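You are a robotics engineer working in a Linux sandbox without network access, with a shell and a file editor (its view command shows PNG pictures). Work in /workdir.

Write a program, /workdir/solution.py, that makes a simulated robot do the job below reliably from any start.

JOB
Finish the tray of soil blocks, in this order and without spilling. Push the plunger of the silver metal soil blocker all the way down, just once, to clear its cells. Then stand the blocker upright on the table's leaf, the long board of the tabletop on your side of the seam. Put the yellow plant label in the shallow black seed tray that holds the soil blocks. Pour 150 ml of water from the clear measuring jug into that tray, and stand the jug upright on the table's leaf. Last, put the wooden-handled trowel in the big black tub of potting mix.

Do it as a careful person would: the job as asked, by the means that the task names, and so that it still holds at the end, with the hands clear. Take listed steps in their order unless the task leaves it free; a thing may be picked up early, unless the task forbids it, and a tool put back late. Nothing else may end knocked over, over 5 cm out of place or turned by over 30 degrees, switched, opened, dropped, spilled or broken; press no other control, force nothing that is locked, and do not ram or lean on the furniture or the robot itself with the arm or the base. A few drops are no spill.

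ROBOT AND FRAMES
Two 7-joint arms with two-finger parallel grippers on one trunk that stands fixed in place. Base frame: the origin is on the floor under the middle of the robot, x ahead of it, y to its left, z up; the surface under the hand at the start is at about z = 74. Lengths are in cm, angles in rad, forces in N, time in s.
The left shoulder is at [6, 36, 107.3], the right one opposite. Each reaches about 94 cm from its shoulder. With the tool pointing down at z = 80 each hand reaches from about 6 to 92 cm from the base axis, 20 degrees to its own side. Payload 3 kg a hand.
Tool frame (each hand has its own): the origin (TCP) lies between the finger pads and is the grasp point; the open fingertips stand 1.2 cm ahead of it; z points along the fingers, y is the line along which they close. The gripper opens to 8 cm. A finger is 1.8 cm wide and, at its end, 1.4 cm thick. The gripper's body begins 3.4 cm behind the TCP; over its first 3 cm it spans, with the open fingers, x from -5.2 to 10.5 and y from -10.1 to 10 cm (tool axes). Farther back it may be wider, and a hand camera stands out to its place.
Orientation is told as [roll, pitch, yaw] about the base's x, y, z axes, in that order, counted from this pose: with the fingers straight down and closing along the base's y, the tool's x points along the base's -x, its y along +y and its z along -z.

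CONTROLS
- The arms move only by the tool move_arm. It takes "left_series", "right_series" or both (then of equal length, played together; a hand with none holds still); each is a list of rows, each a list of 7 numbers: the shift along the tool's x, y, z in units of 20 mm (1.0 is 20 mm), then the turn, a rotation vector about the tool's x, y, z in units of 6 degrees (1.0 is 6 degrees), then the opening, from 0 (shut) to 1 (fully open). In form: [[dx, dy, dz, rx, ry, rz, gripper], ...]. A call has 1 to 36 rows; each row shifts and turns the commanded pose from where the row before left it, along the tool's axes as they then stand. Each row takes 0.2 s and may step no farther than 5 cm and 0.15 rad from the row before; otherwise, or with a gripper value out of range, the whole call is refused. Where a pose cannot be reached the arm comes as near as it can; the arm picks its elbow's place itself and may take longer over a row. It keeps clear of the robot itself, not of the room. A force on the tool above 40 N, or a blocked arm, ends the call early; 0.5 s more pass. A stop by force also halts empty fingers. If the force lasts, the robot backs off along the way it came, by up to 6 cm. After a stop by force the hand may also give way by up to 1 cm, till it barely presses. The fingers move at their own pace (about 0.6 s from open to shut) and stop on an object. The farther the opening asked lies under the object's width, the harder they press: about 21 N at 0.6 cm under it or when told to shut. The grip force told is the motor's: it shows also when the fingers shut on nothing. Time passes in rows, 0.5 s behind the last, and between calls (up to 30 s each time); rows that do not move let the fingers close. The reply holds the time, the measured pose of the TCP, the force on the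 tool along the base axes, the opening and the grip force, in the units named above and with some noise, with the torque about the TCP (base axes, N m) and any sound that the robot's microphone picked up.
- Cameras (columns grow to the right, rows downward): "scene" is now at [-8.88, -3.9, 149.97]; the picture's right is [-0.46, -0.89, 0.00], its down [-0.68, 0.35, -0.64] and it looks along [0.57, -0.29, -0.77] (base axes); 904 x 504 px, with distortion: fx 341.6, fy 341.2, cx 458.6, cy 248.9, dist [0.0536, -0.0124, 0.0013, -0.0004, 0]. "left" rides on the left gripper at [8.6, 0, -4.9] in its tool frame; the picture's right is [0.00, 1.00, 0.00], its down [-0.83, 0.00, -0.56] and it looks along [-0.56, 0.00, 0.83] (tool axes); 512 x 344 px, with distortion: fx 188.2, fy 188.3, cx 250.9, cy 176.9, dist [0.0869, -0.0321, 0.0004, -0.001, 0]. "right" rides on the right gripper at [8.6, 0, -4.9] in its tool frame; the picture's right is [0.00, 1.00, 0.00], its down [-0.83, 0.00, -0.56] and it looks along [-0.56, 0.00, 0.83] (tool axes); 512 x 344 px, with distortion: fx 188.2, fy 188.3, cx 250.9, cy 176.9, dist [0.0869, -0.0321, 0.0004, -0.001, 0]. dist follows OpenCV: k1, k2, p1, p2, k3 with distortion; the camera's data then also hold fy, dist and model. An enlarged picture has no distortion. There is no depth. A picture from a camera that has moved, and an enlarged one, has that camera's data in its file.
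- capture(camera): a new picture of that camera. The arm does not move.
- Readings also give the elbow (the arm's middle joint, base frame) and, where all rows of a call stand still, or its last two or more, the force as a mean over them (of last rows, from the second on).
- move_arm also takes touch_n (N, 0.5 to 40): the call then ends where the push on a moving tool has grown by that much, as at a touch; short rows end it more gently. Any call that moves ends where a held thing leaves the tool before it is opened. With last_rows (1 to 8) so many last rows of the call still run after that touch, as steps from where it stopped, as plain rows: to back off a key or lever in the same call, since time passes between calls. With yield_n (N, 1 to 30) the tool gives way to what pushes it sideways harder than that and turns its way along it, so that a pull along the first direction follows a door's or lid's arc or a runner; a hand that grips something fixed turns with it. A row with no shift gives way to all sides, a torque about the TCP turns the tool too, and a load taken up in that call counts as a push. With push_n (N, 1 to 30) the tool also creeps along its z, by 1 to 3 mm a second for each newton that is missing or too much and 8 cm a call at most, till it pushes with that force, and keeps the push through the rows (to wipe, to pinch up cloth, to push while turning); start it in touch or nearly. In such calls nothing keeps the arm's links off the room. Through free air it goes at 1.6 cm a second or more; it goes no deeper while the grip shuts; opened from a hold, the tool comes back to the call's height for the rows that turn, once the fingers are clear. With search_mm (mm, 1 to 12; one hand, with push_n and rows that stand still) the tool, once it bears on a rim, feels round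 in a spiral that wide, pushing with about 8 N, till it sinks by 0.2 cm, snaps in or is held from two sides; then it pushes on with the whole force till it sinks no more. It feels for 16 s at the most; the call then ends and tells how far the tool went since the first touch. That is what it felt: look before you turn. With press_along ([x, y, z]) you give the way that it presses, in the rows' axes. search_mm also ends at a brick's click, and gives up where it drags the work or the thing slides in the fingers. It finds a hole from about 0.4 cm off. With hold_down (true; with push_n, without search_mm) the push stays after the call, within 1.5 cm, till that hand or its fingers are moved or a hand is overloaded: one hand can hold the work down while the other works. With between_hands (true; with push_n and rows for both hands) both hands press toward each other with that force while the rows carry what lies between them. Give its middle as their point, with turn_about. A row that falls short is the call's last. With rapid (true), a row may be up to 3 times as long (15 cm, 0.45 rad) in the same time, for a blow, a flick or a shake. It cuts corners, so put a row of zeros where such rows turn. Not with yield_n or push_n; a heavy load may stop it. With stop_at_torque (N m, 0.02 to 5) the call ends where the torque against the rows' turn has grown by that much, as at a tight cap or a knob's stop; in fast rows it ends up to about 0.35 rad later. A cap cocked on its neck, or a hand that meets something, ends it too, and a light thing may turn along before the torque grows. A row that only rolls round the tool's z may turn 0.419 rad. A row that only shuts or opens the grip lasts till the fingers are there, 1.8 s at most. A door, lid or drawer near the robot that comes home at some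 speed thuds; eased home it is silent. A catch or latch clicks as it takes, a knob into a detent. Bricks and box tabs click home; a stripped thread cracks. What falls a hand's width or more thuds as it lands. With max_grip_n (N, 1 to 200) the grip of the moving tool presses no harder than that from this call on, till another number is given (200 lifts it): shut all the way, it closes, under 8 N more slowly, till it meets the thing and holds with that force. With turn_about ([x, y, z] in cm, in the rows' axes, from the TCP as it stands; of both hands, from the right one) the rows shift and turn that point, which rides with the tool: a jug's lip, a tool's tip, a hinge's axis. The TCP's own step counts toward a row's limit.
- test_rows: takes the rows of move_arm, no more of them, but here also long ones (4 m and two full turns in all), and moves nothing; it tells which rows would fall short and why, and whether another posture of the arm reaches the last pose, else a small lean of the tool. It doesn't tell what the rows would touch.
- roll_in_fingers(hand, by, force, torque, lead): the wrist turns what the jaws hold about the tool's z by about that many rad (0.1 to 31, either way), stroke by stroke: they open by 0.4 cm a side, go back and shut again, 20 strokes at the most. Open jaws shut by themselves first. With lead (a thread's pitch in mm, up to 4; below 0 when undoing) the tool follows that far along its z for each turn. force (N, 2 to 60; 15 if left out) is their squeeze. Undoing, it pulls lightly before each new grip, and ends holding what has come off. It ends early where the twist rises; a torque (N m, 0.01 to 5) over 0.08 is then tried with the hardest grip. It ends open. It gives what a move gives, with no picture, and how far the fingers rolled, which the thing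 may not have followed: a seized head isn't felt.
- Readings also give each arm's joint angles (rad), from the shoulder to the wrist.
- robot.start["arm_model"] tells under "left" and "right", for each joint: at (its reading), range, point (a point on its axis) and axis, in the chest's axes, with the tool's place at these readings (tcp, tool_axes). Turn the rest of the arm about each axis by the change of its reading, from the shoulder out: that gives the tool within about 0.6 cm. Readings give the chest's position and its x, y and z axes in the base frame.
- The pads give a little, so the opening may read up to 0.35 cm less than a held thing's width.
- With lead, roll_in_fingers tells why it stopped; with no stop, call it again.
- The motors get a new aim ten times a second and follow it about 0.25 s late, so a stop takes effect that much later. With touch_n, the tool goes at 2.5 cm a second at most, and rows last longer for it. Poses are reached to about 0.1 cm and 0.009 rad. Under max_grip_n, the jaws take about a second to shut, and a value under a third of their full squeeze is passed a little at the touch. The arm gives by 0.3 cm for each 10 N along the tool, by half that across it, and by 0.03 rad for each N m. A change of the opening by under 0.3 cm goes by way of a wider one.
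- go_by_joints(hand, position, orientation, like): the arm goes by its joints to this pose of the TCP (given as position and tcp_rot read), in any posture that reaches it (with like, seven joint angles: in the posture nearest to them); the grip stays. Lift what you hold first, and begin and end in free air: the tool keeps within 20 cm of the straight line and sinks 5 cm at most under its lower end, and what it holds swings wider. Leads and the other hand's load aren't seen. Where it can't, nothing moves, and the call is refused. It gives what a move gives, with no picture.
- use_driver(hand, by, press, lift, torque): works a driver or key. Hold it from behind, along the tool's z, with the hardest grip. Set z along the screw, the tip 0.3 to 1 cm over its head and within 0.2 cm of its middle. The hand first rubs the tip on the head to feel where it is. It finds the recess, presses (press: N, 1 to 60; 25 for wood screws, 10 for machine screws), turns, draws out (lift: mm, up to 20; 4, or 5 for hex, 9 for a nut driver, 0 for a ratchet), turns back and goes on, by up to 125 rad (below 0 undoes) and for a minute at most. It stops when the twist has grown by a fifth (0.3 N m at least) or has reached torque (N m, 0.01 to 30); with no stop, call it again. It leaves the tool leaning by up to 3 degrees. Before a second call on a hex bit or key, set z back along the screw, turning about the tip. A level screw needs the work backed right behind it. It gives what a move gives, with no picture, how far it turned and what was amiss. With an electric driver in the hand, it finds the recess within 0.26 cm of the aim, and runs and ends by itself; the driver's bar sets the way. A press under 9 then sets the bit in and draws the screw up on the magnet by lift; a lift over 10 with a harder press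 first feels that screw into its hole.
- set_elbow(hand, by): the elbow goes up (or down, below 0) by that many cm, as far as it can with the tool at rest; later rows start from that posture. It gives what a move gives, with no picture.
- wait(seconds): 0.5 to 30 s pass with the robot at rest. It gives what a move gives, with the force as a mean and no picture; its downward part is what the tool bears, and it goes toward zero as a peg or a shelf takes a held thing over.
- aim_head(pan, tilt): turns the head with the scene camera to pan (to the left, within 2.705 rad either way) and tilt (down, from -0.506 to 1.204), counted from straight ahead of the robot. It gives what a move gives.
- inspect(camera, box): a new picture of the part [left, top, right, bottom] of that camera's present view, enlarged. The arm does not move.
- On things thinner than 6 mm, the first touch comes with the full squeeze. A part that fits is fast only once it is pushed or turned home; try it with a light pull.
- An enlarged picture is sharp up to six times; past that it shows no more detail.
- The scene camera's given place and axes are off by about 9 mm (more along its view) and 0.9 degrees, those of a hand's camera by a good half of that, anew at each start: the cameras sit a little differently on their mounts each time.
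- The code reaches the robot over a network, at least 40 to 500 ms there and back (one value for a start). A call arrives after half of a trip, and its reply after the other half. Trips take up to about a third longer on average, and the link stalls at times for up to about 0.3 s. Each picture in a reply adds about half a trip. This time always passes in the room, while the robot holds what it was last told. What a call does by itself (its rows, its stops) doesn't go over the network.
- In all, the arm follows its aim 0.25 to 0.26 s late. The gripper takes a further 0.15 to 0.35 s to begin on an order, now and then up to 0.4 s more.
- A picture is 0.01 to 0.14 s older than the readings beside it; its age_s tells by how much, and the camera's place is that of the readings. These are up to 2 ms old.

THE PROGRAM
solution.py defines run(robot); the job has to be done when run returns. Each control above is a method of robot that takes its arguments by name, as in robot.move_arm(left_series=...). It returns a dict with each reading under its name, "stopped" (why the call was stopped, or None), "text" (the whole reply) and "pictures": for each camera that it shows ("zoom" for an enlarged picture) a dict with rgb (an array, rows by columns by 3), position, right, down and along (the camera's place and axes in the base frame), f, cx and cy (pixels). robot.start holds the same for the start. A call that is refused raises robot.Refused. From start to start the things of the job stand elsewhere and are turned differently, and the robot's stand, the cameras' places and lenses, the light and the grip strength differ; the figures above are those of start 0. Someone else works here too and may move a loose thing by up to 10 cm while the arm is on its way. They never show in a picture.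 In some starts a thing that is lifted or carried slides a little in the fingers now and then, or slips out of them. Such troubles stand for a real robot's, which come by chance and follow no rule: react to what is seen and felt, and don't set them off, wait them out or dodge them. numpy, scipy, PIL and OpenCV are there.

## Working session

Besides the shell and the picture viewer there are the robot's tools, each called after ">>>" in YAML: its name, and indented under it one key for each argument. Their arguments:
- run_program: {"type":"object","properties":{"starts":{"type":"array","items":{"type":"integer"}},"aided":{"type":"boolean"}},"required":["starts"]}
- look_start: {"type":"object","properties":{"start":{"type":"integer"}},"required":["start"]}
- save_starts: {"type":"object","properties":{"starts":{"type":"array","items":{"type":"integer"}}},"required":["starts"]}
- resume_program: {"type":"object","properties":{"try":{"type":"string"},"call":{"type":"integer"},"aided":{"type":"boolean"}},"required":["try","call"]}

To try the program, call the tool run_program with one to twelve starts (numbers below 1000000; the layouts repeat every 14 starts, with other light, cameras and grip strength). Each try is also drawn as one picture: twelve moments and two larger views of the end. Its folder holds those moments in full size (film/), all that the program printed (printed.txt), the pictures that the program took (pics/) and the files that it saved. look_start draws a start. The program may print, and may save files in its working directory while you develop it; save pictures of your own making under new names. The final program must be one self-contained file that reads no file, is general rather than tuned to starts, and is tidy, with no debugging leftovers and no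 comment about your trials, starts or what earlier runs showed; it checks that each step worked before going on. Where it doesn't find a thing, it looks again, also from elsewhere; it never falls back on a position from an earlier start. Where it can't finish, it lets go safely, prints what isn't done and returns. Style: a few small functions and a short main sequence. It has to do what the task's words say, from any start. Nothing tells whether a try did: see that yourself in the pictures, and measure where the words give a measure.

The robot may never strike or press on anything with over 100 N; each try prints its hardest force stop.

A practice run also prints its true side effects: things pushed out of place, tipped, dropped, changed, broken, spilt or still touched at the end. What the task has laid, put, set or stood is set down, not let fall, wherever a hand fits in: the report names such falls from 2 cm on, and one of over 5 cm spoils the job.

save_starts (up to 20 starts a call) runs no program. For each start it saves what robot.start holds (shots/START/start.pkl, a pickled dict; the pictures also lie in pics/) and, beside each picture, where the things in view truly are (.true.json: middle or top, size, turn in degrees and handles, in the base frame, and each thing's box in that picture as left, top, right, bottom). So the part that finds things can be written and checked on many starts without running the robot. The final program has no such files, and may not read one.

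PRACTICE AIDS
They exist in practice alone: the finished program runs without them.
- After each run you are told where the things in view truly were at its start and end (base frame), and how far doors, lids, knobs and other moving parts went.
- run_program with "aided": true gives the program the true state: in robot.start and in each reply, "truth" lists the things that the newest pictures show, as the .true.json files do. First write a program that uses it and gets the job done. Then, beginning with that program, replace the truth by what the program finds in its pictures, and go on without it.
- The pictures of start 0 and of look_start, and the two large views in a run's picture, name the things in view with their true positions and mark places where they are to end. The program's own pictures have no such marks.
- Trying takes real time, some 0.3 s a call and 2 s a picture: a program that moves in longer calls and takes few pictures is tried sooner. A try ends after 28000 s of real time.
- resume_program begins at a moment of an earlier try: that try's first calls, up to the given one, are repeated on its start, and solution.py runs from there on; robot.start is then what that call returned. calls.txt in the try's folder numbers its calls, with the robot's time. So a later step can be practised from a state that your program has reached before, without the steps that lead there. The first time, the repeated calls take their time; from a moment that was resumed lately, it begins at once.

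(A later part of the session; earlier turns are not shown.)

View /workdir/v/scenes0.png

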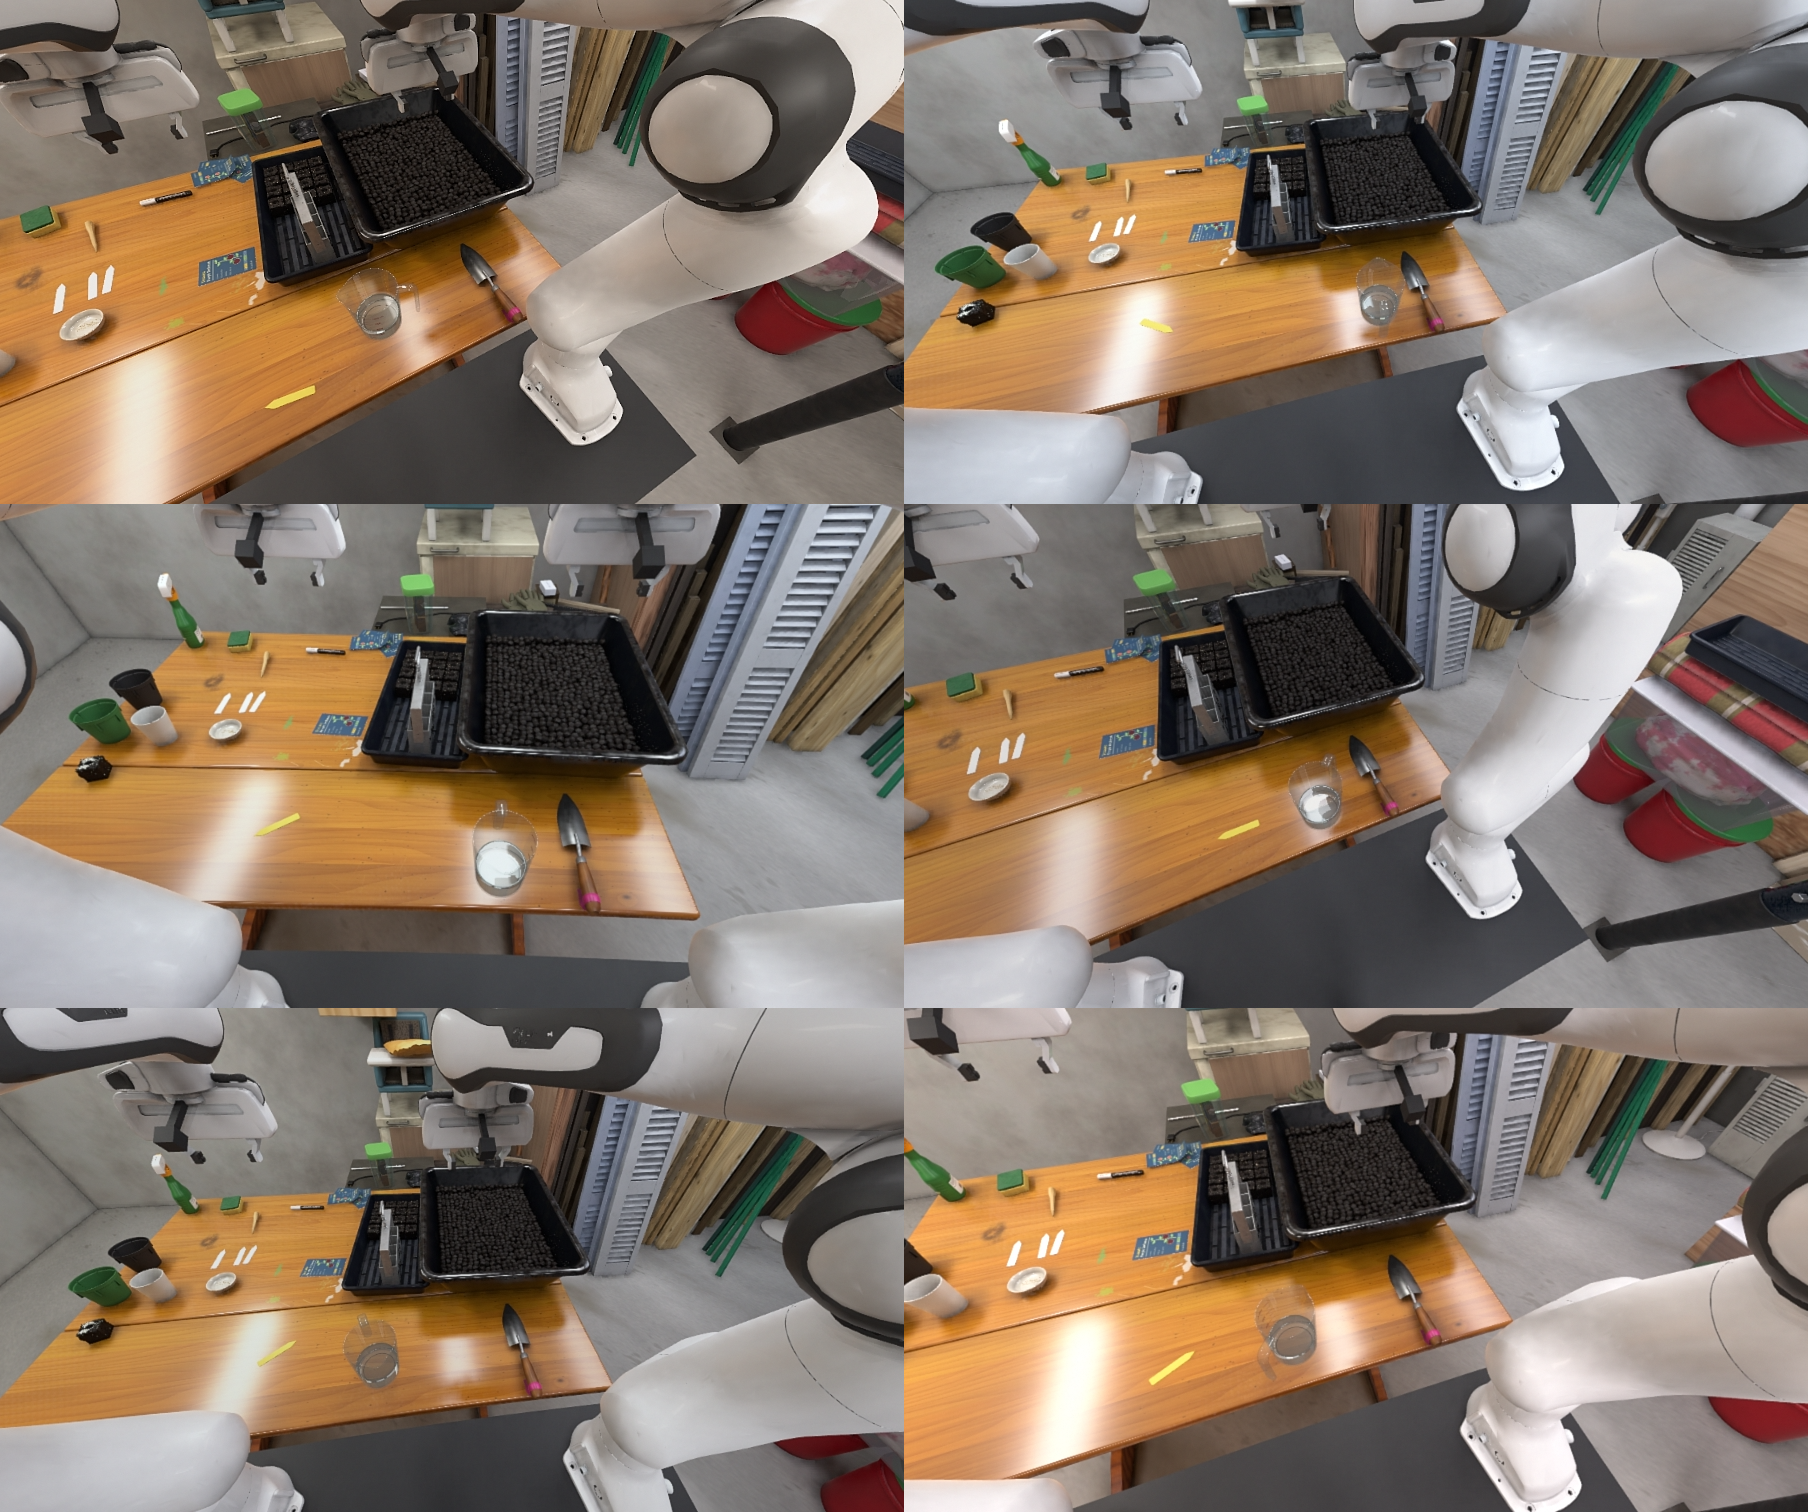

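View /workdir/v/scenes1.png

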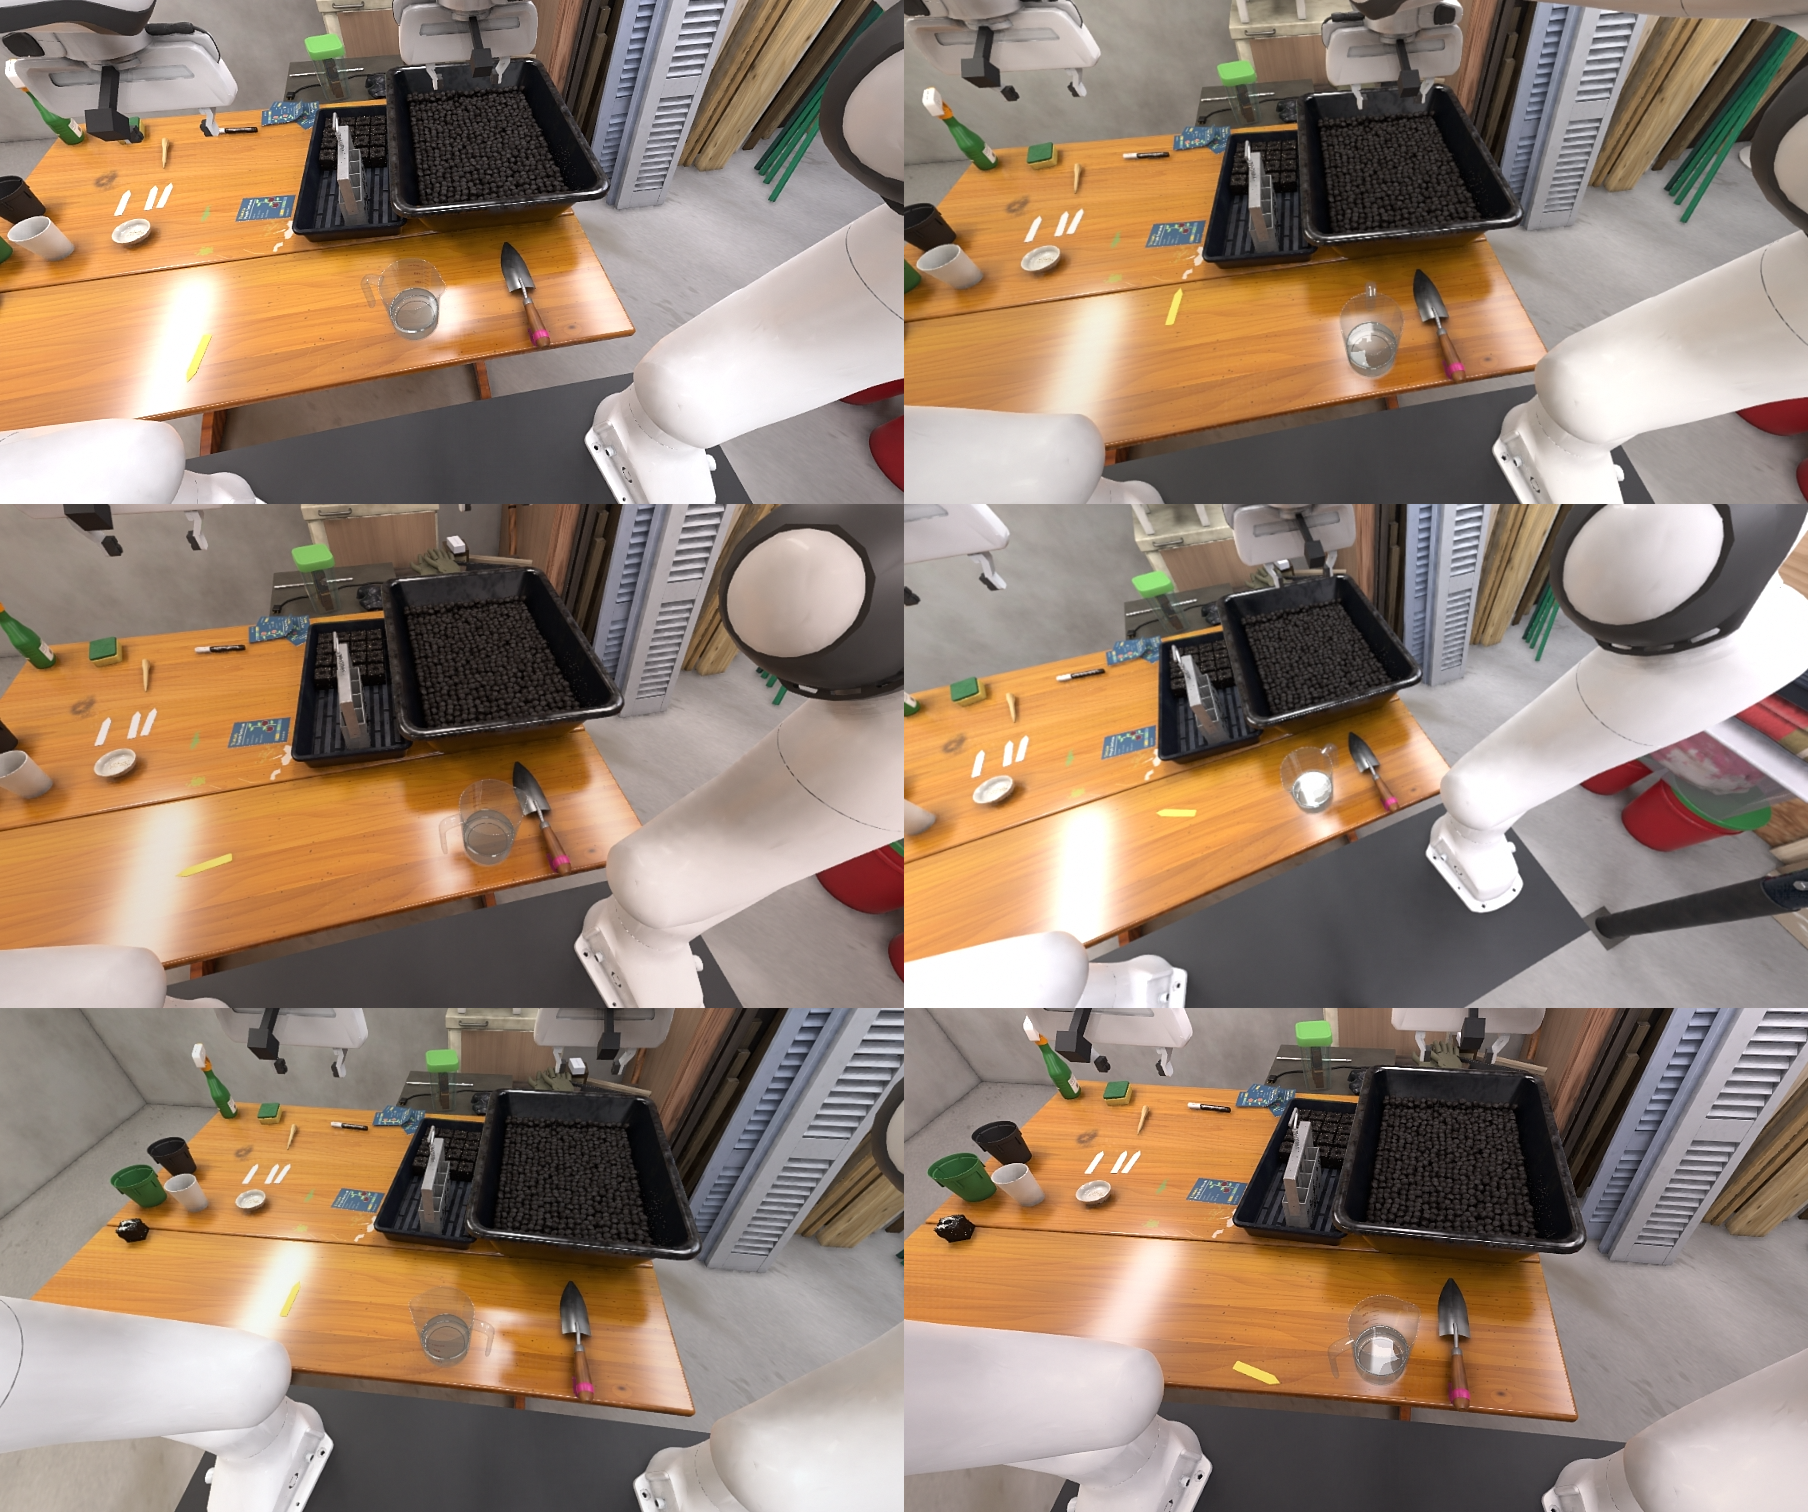

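```bash
cd /workdir; cat > solution.py <<'EOF'
import numpy as np
def run(robot):
    print(robot.start.get('truth'))
    print([a for a in dir(robot) if not a.startswith('_')])
    for box in ([380,130,470,265],[440,280,570,400],[530,280,640,415],[240,290,320,345],[395,135,445,200]):
        r=robot.inspect(camera='scene',box=box)
        p=r['pictures']['zoom']
        print({k:(v if k!='rgb' else v.shape) for k,v in p.items()})
    print(r['text'])
    r=robot.inspect(camera='left',box=[100,60,260,240])
    p=r['pictures']['zoom']
    print({k:(v if k!='rgb' else v.shape) for k,v in p.items()})
    r=robot.inspect(camera='right',box=[310,110,470,270])
    r=robot.move_arm(left_series=[[0,0,0,0,0,0,1]]*3)
    print(r['text'], r.keys(), r['pictures'].keys())
    r=robot.wait(seconds=2)
    print(r['text'])
    r=robot.test_rows(left_series=[[0,0,20,0,0,0,1],[-30,0,0,0,0,0,1]])
    print(r)
EOF
```

```text
(no output)
```

>>> run_program:
  starts: [2]
  aided: true

```text
start 2: the program ran to its end; ended at 8 s after 10 calls; force stops 0; side effects: none; picture: runs/002_start2/film.png
truly, at the start (base frame, cm): soil blocker plunger middle [74.4, 11.8, 85.1], slid to -0.0 (shut 0.0, open 5.3); soil blocker middle [74.3, 11.8, 83.2], turned -180.0 degrees; table leaf top [40.0, 30.0, 74.0], turned -180.0 degrees; plant label middle [42.5, 42.6, 74.1], turned -55.0 degrees; seed tray middle [86.3, 11.0, 77.2], turned 176.0 degrees; measuring jug middle [33.1, -7.5, 81.2], turned 0.0 degrees; garden trowel middle [38.1, -24.7, 74.6], turned -90.0 degrees; mixing tub middle [84.9, -24.5, 81.8], turned 178.0 degrees
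truly, at the end (base frame, cm): soil blocker plunger middle [74.4, 11.8, 85.1], slid to -0.0 (shut 0.0, open 5.3); soil blocker middle [74.3, 11.8, 83.2], turned -180.0 degrees; table leaf top [40.0, 30.0, 74.0], turned -180.0 degrees; plant label middle [42.5, 42.6, 74.1], turned -55.0 degrees; seed tray middle [86.3, 11.0, 77.2], turned 176.0 degrees; measuring jug middle [33.1, -7.5, 81.2], turned 0.0 degrees; garden trowel middle [38.1, -24.7, 74.6], turned -90.0 degrees; mixing tub middle [84.9, -24.5, 81.8], turned 178.0 degrees
truly, parts that move: soil blocker plunger slides from 0 (shut) to 53 (open) mm: -0 at the start, -0 to -0 on the way, -0 at the end
right_moment', 'right_finger_gap', 'right_gripper_force', 'right_joint angles', 'right_elbow', "left joints allow a turn about the tool's z of", 'chest position', 'chest axes', 'head pan, tilt', 'truth', 'pictures']) dict_keys([])
time_s: 7.8
left_position: [57.46, 29.42, 124.08]
left_tcp_rot: [0.0, 0.0, 0.0]
left_contact_force: [0.1, 0.2, -0.1]
left_mean force: [-0.27, 0.01, -0.2]
left_moment: [0.01, 0.0, -0.01]
left_finger_gap: 7.99
left_gripper_force: 0.0
left_joint angles: [0.093, -0.127, 0.033, 1.78, 0.003, 1.489, 0.124]
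left_elbow: [10.22, 35.54, 139.81]
right_position: [48.58, -19.94, 127.02]
right_tcp_rot: [0.0, 0.0, 0.0]
right_contact_force: [0.6, 0.9, -0.7]
right_mean force: [-0.1, 0.25, 0.03]
right_moment: [-0.01, -0.03, 0.01]
right_finger_gap: 7.98
right_gripper_force: 0.1
right_joint angles: [0.147, -0.316, 0.175, 1.892, 0.054, 1.56, 0.312]
right_elbow: [4.07, -34.71, 139.74]
chest position: [-0.01, 0.0, 107.29]
chest axes: [[1.0, 0.0, 0.0], [0.0, 1.0, 0.0], [0.0, 0.0, 1.0]]
head pan, tilt: [0.033, 0.799]
{'stopped': None, 'text': 'left hand would fall short: row 2 (row 2: the arm is stretched; short by 31.0 cm and 0.0 rad; no clear posture reaches the last pose from here)', 'left hand would fall short': 'row 2 (row 2: the arm is stretched; short by 31.0 cm and 0.0 rad; no clear posture reaches the last pose from here)', 'truth': [{'name': 'soil blocker plunger', 'centre': [74.4, 11.8, 85.1], 'handles': [[74.3, 11.8, 100.2]], 'moves': 'slides', 'axis': [0.0, 0.0, -1.0], 'now': -0.0, 'shut_open': [0.0, 5.3]}, {'name': 'soil blocker', 'centre': [74.3, 11.8, 83.2], 'size': [21.1, 5.4, 17.4], 'yaw': -180.0, 'tilt': 0, 'foot_top_z': [74.5, 91.9]}, {'name': 'table leaf', 'top': [40.0, 30.0, 74.0], 'size': [26.0, 124.0], 'yaw': -180.0}, {'name': 'plant label', 'centre': [42.5, 42.6, 74.1], 'size': [10.0, 1.8, 0.2], 'yaw': -55.0, 'tilt': 0, 'foot_top_z': [74.0, 74.2]}, {'name': 'seed tray', 'centre': [86.3, 11.0, 77.2], 'size': [54.3, 27.4, 6.4], 'yaw': 176.0, 'tilt': 0, 'foot_top_z': [74.0, 80.4]}, {'name': 'measuring jug', 'centre': [33.1, -7.5, 81.2], 'size': [17.3, 12.0, 14.5], 'yaw': 0.0, 'tilt': 0, 'foot_top_z': [74.0, 88.5], 'handles': [[41.1, -7.5, 82.0]]}, {'name': 'garden trowel', 'centre': [38.1, -24.7, 74.6], 'size': [6.2, 3.9, 30.0], 'yaw': -90.0, 'tilt': 84, 'foot_top_z': [71.1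, 78.1]}, {'name': 'mixing tub', 'centre': [84.9, -24.5, 81.8], 'size': [66.7, 50.7, 15.6], 'yaw': 178.0, 'tilt': 0, 'foot_top_z': [74.0, 89.6]}], 'pictures': {}}
```

```bash
cd /workdir; ls -R runs/002_start2 | head -50; cut -c1-600 runs/002_start2/printed.txt | head -60; cat runs/002_start2/calls.txt
```

```text
runs/002_start2:
calls.txt
film
film.png
pics
printed.txt
solution.py

runs/002_start2/film:
00_0s.png
01_0s.png
02_0s.png
03_8s.png
04_8s.png
05_8s.png
06_8s.png
07_8s.png
08_8s.png
09_8s.png
10_8s.png
11_8s.png

runs/002_start2/pics:
000_left.json
000_left.png
000_right.json
000_right.png
000_scene.json
000_scene.png
001_zoom.json
001_zoom.png
002_zoom.json
002_zoom.png
003_zoom.json
003_zoom.png
004_zoom.json
004_zoom.png
005_zoom.json
005_zoom.png
006_zoom.json
006_zoom.png
007_zoom.json
007_zoom.png
[{'name': 'soil blocker plunger', 'centre': [74.4, 11.8, 85.1], 'handles': [[74.3, 11.8, 100.2]], 'moves': 'slides', 'axis': [0.0, 0.0, -1.0], 'now': -0.0, 'shut_open': [0.0, 5.3]}, {'name': 'soil blocker', 'centre': [74.3, 11.8, 83.2], 'size': [21.1, 5.4, 17.4], 'yaw': -180.0, 'tilt': 0, 'foot_top_z': [74.5, 91.9]}, {'name': 'table leaf', 'top': [40.0, 30.0, 74.0], 'size': [26.0, 124.0], 'yaw': -180.0}, {'name': 'plant label', 'centre': [42.5, 42.6, 74.1], 'size': [10.0, 1.8, 0.2], 'yaw': -55.0, 'tilt': 0, 'foot_top_z': [74.0, 74.2]}, {'name': 'seed tray', 'centre': [86.3, 11.0, 77.2], 'size'
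['Refused', 'start']
{'position': array([ -7.44,   0.29, 150.68]), 'right': array([ 0.0326, -0.9995,  0.    ]), 'down': array([-0.7163, -0.0233, -0.6974]), 'along': array([ 0.697 ,  0.0227, -0.7167]), 'f': 1477.9, 'cx': 577.9, 'cy': 445.7, 'age_s': 0.08, 'rgb': (506, 904, 3)}
{'position': array([ -7.44,   0.29, 150.68]), 'right': array([ 0.0326, -0.9995,  0.    ]), 'down': array([-0.7163, -0.0233, -0.6974]), 'along': array([ 0.697 ,  0.0227, -0.7167]), 'f': 1673.4, 'cx': 255.3, 'cy': -131.7, 'age_s': 0.08, 'rgb': (506, 904, 3)}
{'position': array([ -7.44,   0.29, 150.68]), 'right': array([ 0.0326, -0.9995,  0.    ]), 'down': array([-0.7163, -0.0233, -0.6974]), 'along': array([ 0.697 ,  0.0227, -0.7167]), 'f': 1490.2, 'cx': -22.2, 'cy': -116.4, 'age_s': 0.077, 'rgb': (506, 904, 3)}
{'position': array([ -7.44,   0.29, 150.68]), 'right': array([ 0.0326, -0.9995,  0.    ]), 'down': array([-0.7163, -0.0233, -0.6974]), 'along': array([ 0.697 ,  0.0227, -0.7167]), 'f': 3630.5, 'cx': 2078.5, 'cy': -372.3, 'age_s': 0.091, 'rgb': (506, 904, 3)}
{'position': array([ -7.44,   0.29, 150.68]), 'right': array([ 0.0326, -0.9995,  0.    ]), 'down': array([-0.7163, -0.0234, -0.6974]), 'along': array([ 0.697 ,  0.0227, -0.7167]), 'f': 3073.7, 'cx': 753.0, 'cy': 888.6, 'age_s': 0.068, 'rgb': (506, 904, 3)}
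7.82 times; it has an f, cx and cy of its own
{'position': array([ 48.83,  29.4 , 128.89]), 'right': array([ 7.e-04,  1.e+00, -7.e-04]), 'down': array([ 8.274e-01, -1.000e-04,  5.616e-01]), 'along': array([ 0.5616, -0.001 , -0.8274]), 'f': 369.0, 'cx': 388.8, 'cy': 223.0, 'age_s': 0.069, 'rgb': (346, 512, 3)}
time_s: 5.0
left_position: [57.46, 29.42, 124.08]
left_tcp_rot: [0.0, 0.0, 0.0]
left_contact_force: [-0.1, 0.1, -0.6]
left_mean force: [-0.19, -0.05, -0.17]
left_moment: [-0.01, 0.0, 0.02]
left_finger_gap: 7.99
left_gripper_force: 0.1
left_joint angles: [0.093, -0.127, 0.033, 1.78, 0.003, 1.489, 0.124]
left_elbow: [10.22, 35.54, 139.81]
right_position: [48.58, -19.93, 127.02]
right_tcp_rot: [0.0, 0.0, 0.0]
right_contact_force: [-0.1, 0.1, -0.1]
right_mean force: [0.01, -0.13, -0.15]
right_moment: [0.01, -0.02, 0.04]
right_finger_gap: 7.98
right_gripper_force: 0.1
right_joint angles: [0.147, -0.316, 0.175, 1.892, 0.054, 1.56, 0.312]
right_elbow: [4.07, -34.71, 139.74]
left joints allow a turn about the tool's z of: [3.665, -1.92]
chest position: [-0.01, 0.0, 107.29]
chest axes: [[1.0, 0.0, 0.0], [0.0, 1.0, 0.0], [0.0, 0.0, 1.0]]
head pan, tilt: [0.033, 0.799] dict_keys(['stopped', 'text', 'time_s', 'left_position', 'left_tcp_rot', 'left_contact_force', 'left_mean force', 'left_moment', 'left_finger_gap', 'left_gripper_force', 'left_joint angles', 'left_elbow', 'right_position', 'right_tcp_rot', 'right_contact_force', 'right_mean force', 'right_moment', 'right_finger_gap', 'right_gripper_force', 'right_joint angles', 'right_elbow', "left joints allow a turn about the tool's z of", 'chest position', 'chest axes', 'head pan, tilt', 'truth', 'pictures']) dict_keys([])
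time_s: 7.8
left_position: [57.46, 29.42, 124.08]
left_tcp_rot: [0.0, 0.0, 0.0]
left_contact_force: [0.1, 0.2, -0.1]
left_mean force: [-0.27, 0.01, -0.2]
left_moment: [0.01, 0.0, -0.01]
left_finger_gap: 7.99
left_gripper_force: 0.0
left_joint angles: [0.093, -0.127, 0.033, 1.78, 0.003, 1.489, 0.124]
left_elbow: [10.22, 35.54, 139.81]
right_position: [48.58, -19.94, 127.02]
right_tcp_rot: [0.0, 0.0, 0.0]
right_contact_force: [0.6, 0.9, -0.7]
right_mean force: [-0.1, 0.25, 0.03]
right_moment: [-0.01, -0.03, 0.01]
right_finger_gap: 7.98
right_gripper_force: 0.1
right_joint angles: [0.147, -0.316, 0.175, 1.892, 0.054, 1.56, 0.312]
right_elbow: [4.07, -34.71, 139.74]
chest position: [-0.01, 0.0, 107.29]
chest axes: [[1.0, 0.0, 0.0], [0.0, 1.0, 0.0], [0.0, 0.0, 1.0]]
head pan, tilt: [0.033, 0.799]
{'stopped': None, 'text': 'left hand would fall short: row 2 (row 2: the arm is stretched; short by 31.0 cm and 0.0 rad; no clear posture reaches the last pose from here)', 'left hand would fall short': 'row 2 (row 2: the arm is stretched; short by 31.0 cm and 0.0 rad; no clear posture reaches the last pose from here)', 'truth': [{'name': 'soil blocker plunger', 'centre': [74.4, 11.8, 85.1], 'handles': [[74.3, 11.8, 100.2]], 'moves': 'slides', 'axis': [0.0, 0.0, -1.0], 'now': -0.0, 'shut_open': [0.0, 5.3]}, {'name': 'soil blocker', 'centre': [74.3, 11.8, 83.2], 'size': [21.1, 5.4, 17.4], 'yaw'
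1 0.2 s inspect
2 0.7 s inspect
3 1.2 s inspect
4 1.8 s inspect
5 2.4 s inspect
6 2.9 s inspect
7 3.4 s inspect
8 5.0 s move_arm
9 7.8 s wait
10 8.1 s test_rows
```

```bash
cd /workdir; cat > mont.py <<'EOF'
import sys
from PIL import Image
# usage: mont.py out cols scale files...
out,cols,scale=sys.argv[1],int(sys.argv[2]),float(sys.argv[3])
ims=[Image.open(f).convert('RGB') for f in sys.argv[4:]]
ims=[i.resize((int(i.width*scale),int(i.height*scale)),Image.LANCZOS) for i in ims]
w=max(i.width for i in ims);h=max(i.height for i in ims)
M=Image.new('RGB',(w*cols,h*((len(ims)+cols-1)//cols)))
for k,i in enumerate(ims): M.paste(i,((k%cols)*w,(k//cols)*h))
M.save(out)
EOF
python3 mont.py v/a.png 2 1 runs/002_start2/pics/00[1-4]_zoom.png runs/002_start2/pics/00[67]_zoom.png
```

```text
(no output)
```

View /workdir/v/a.png

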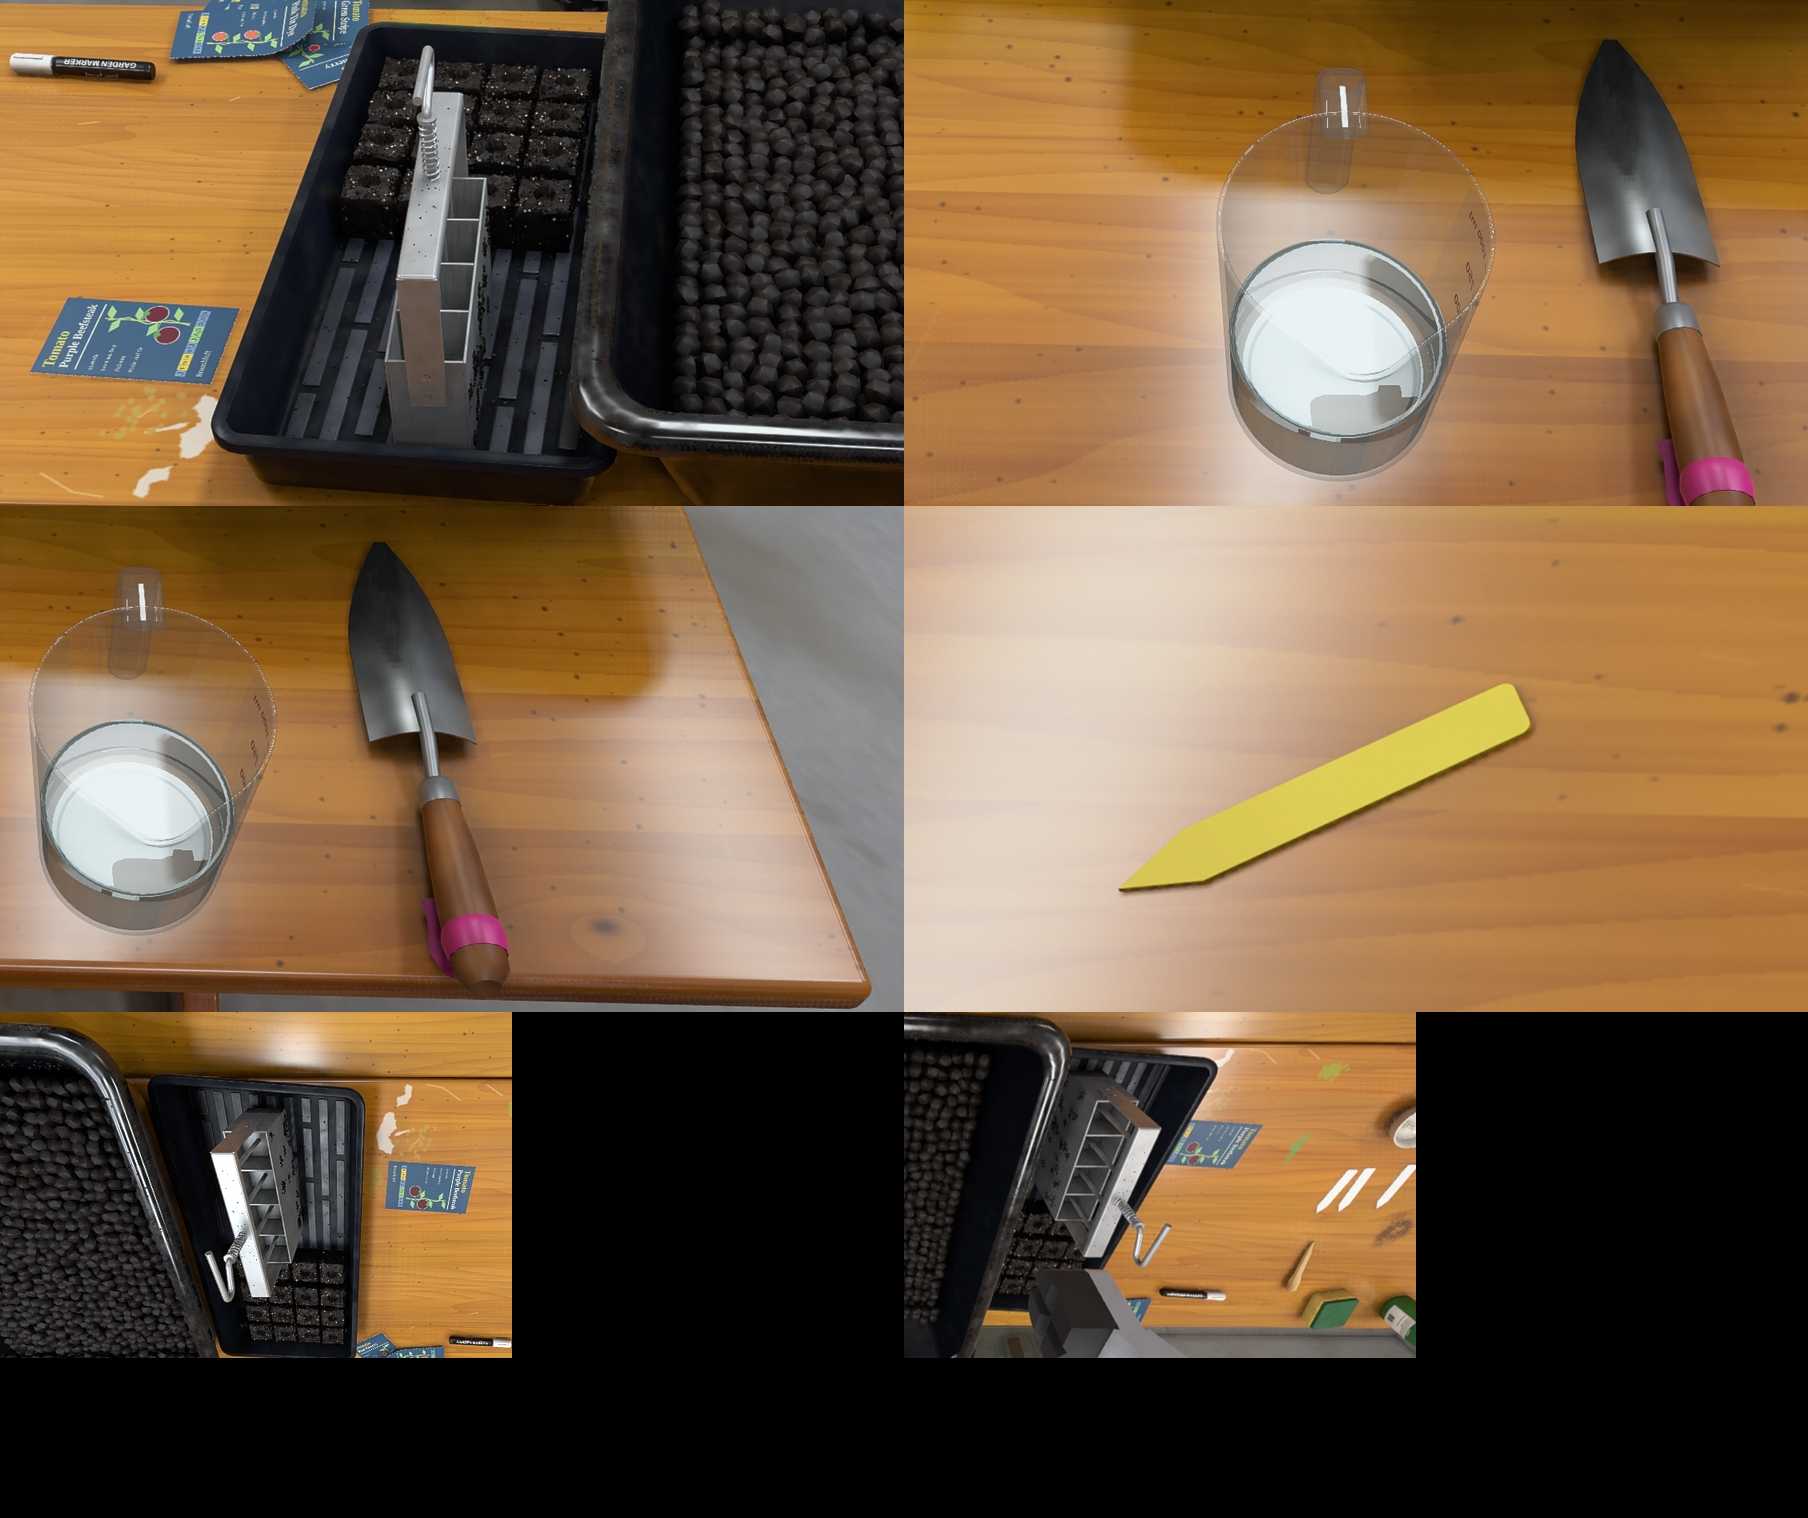

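```bash
cd /workdir; mkdir -p dev; cat > dev/lib0.py <<'EOF'
import numpy as np, pickle
from scipy.spatial.transform import Rotation as Rot
DOWN=np.diag([-1.,1.,-1.])
def rz(a): return Rot.from_euler('z',a).as_matrix()
def ry(a): return Rot.from_euler('y',a).as_matrix()
def rx(a): return Rot.from_euler('x',a).as_matrix()
rad=np.radians
def A(*a): return np.array(a,float)
class Arm:
    def __init__(s,robot,side):
        s.robot=robot; s.side=side; s.read(robot.start); s.grip=1.0 if s.gap>7.5 else 0.0
    def read(s,r):
        s.r=r; g=lambda k:r.get(s.side+'_'+k)
        s.p=np.array(g('position')); s.R=Rot.from_euler('xyz',g('tcp_rot')).as_matrix()@DOWN
        s.gap=g('finger_gap'); s.f=np.array(g('mean force') or g('contact_force')); s.q=np.array(g('joint angles')); s.m=g('moment')
        return r
    def show(s,tag=''):
        print(tag,s.side,'t',s.r['time_s'],'p',s.p,'rot',s.r[s.side+'_tcp_rot'],'f',s.f,'m',s.m,'gap',s.gap,'gf',s.r[s.side+'_gripper_force'],'q',s.q,'stop',s.r['stopped'],[ (k,v) for k,v in s.r.items() if 'sound' in k or 'hear' in k])
    def rows(s,p,R,step=3.,turn=.12,p0=None,R0=None):
        p0=s.p if p0 is None else p0; R0=s.R if R0 is None else R0
        rv=Rot.from_matrix(R0.T@R).as_rotvec()
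        n=max(1,int(np.ceil(max(np.linalg.norm(p-p0)/step,np.linalg.norm(rv)/turn))))
        out=[]
        for i in range(n):
            Ri=R0@Rot.from_rotvec(rv*i/n).as_matrix()
            out.append([*(Ri.T@(p-p0)/n/2),*(np.degrees(rv)/n/6),s.grip])
        return out
    def play(s,rows,**kw):
        for i in range(0,len(rows),36):
            r=s.read(s.robot.move_arm(**{s.side+'_series':[[float(v) for v in x] for x in rows[i:i+36]]},**kw))
            if r['stopped']: break
        return r
    def go(s,p=None,R=None,step=3.,turn=.12,**kw):
        return s.play(s.rows(s.p if p is None else np.array(p,float),s.R if R is None else R,step,turn),**kw)
    def jaws(s,g,**kw):
        s.grip=g; return s.play([[0]*6+[g]]*3,**kw)
    def wait(s,t): return s.read(s.robot.wait(seconds=t))
    def joints(s,p,R,like=None):
        kw={} if like is None else {'like':[float(v) for v in like]}
        return s.read(s.robot.go_by_joints(hand=s.side,position=[float(v) for v in p],orientation=Rot.from_matrix(R@DOWN).as_euler('xyz').tolist(),**kw))
def truth(r,name):
    for t in r.get('truth',[]):
        if t['name']==name: return t
def project(pic,P):
    d=np.atleast_2d(P)-pic['position']
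    z=d@pic['along']; x=d@pic['right']/z; y=d@pic['down']/z
    if pic.get('dist') is not None:
        k1,k2,p1,p2,_=pic['dist']; r2=x*x+y*y; k=1+k1*r2+k2*r2*r2
        x,y=x*k+2*p1*x*y+p2*(r2+2*x*x),y*k+p1*(r2+2*y*y)+2*p2*x*y
    return np.stack([pic['f']*x+pic['cx'],pic.get('fy',pic['f'])*y+pic['cy']],-1)
def zoom(robot,cam,P,rad_cm):
    pic=robot.capture(camera=cam)['pictures'][cam]
    u=project(pic,P)[0]; r=rad_cm*pic['f']/((np.array(P)-pic['position'])@pic['along'])
    h,w=pic['rgb'].shape[:2]
    box=[int(max(0,u[0]-r)),int(max(0,u[1]-r)),int(min(w,u[0]+r)),int(min(h,u[1]+r))]
    return robot.inspect(camera=cam,box=box)
EOF
cat > dev/e1.py <<'EOF'
def run(robot):
    L=Arm(robot,'left'); Rr=Arm(robot,'right')
    b=A(*truth(robot.start,'soil blocker')['centre']); j=A(*truth(robot.start,'measuring jug')['centre']); t=A(*truth(robot.start,'garden trowel')['centre'])
    # side view of the blocker from the left
    R=rz(rad(-90))@ry(rad(-40))@DOWN
    L.go(b+A(0,28,8),R); L.show('side')
    zoom(robot,'left',b+A(0,0,4),16)
    zoom(robot,'left',b+A(0,0,13),6)
    L.go(A(j[0],j[1]+27,100),R); L.show('side')
    L.go(A(j[0],j[1]+27,87),R); L.show('side')
    zoom(robot,'left',j,10)
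    zoom(robot,'left',j+A(7,0,2),6)
    L.go(A(j[0],j[1]+35,115),DOWN); L.show('up')
    Rr.go(A(j[0]-3,j[1],110),ry(rad(30))@DOWN); Rr.show('top')
    zoom(robot,'right',j,13)
    R=rz(rad(90))@ry(rad(-35))@DOWN
    Rr.go(A(t[0],t[1]-25,110),R); Rr.show('side')
    Rr.go(A(t[0],t[1]-25,86),R); Rr.show('side')
    zoom(robot,'right',t,13)
    zoom(robot,'right',j,10)
    zoom(robot,'scene',L.p,8)
EOF
cat dev/lib0.py dev/e1.py > solution.py
```

```text
(no output)
```

>>> run_program:
  starts: [2]
  aided: true

```text
start 2: the program ran to its end; ended at 30 s after 23 calls; force stops 0; side effects: none; picture: runs/003_start2/film.png
truly, at the start (base frame, cm): soil blocker plunger middle [74.4, 11.8, 85.1], slid to -0.0 (shut 0.0, open 5.3); soil blocker middle [74.3, 11.8, 83.2], turned -180.0 degrees; table leaf top [40.0, 30.0, 74.0], turned -180.0 degrees; plant label middle [42.5, 42.6, 74.1], turned -55.0 degrees; seed tray middle [86.3, 11.0, 77.2], turned 176.0 degrees; measuring jug middle [33.1, -7.5, 81.2], turned 0.0 degrees; garden trowel middle [38.1, -24.7, 74.6], turned -90.0 degrees; mixing tub middle [84.9, -24.5, 81.8], turned 178.0 degrees
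truly, at the end (base frame, cm): soil blocker plunger middle [74.4, 11.8, 85.1], slid to -0.0 (shut 0.0, open 5.3); soil blocker middle [74.3, 11.8, 83.2], turned -180.0 degrees; table leaf top [40.0, 30.0, 74.0], turned -180.0 degrees; seed tray middle [86.3, 11.0, 77.2], turned 176.0 degrees; measuring jug middle [33.1, -7.5, 81.2], turned 0.0 degrees; garden trowel middle [38.1, -24.7, 74.6], turned -90.0 degrees; mixing tub middle [84.9, -24.5, 81.8], turned 178.0 degrees
truly, parts that move: soil blocker plunger slides from 0 (shut) to 53 (open) mm: -0 at the start, -0 to -0 on the way, -0 at the end
side left t 3.7 p [74.41 39.75 91.33] rot [0.003, -0.7, -1.578] f [-0.4 -0.3  1. ] m [0.08, -0.02, 0.01] gap 7.99 gf 0.0 q [-0.234  0.698  0.023  1.503  0.717  1.22  -2.145] stop None []
side left t 9.8 p [33.05 19.29 99.88] rot [-0.002, -0.698, -1.562] f [ 0.  -0.3 -1.1] m [0.0, 0.01, -0.03] gap 7.99 gf 0.0 q [ 0.049 -0.749  0.243  2.995  1.066  1.011 -1.988] stop None []
side left t 11.7 p [33.21 19.53 87.18] rot [-0.002, -0.7, -1.566] f [-0.7  0.4  1.1] m [0.0, 0.0, 0.01] gap 7.99 gf 0.2 q [ 0.119 -0.22   0.258  2.962  1.475  0.702 -2.519] stop None []
up left t 15.7 p [33.28 21.15 92.84] rot [-0.112, -0.56, -1.203] f [ 0.1 -0.5  0.7] m [-0.04, 0.01, 0.0] gap 7.99 gf 0.0 q [-0.627 -1.023  1.073  3.032  1.566  1.335 -1.953] stop None []
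top right t 18.6 p [ 30.2   -7.45 110.03] rot [0.0, 0.52, 0.002] f [-0.4 -0.2  1.4] m [-0.02, 0.05, -0.02] gap 7.98 gf 0.0 q [ 0.311 -0.325  0.346  2.295  0.398  1.6    0.536] stop None []
side right t 23.8 p [ 37.74 -49.92 109.95] rot [0.007, -0.611, 1.562] f [ 0.6  1.5 -0.2] m [0.03, 0.0, 0.01] gap 7.98 gf 0.2 q [ 0.426 -0.78  -0.939  2.463 -0.021  1.405 -1.843] stop None []
side right t 26.3 p [ 38.18 -49.64  85.71] rot [-0.004, -0.614, 1.574] f [0.9 0.8 0.4] m [0.0, -0.04, -0.01] gap 7.98 gf 0.0 q [ 1.021 -0.517 -1.738  2.674 -0.037  0.773 -2.178] stop None []
```

```bash
cd /workdir; ls runs/003_start2/pics/*.png; python3 mont.py v/a.png 2 1.7 $(ls runs/003_start2/pics/*_zoom.png | head -6)
```

```text
runs/003_start2/pics/000_left.png
runs/003_start2/pics/000_right.png
runs/003_start2/pics/000_scene.png
runs/003_start2/pics/002_left.png
runs/003_start2/pics/003_zoom.png
runs/003_start2/pics/004_left.png
runs/003_start2/pics/006_zoom.png
runs/003_start2/pics/010_left.png
runs/003_start2/pics/011_zoom.png
runs/003_start2/pics/012_left.png
runs/003_start2/pics/013_zoom.png
runs/003_start2/pics/017_right.png
runs/003_start2/pics/018_zoom.png
runs/003_start2/pics/022_right.png
runs/003_start2/pics/023_zoom.png
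runs/003_start2/pics/024_right.png
runs/003_start2/pics/025_zoom.png
runs/003_start2/pics/026_scene.png
runs/003_start2/pics/027_zoom.png
```

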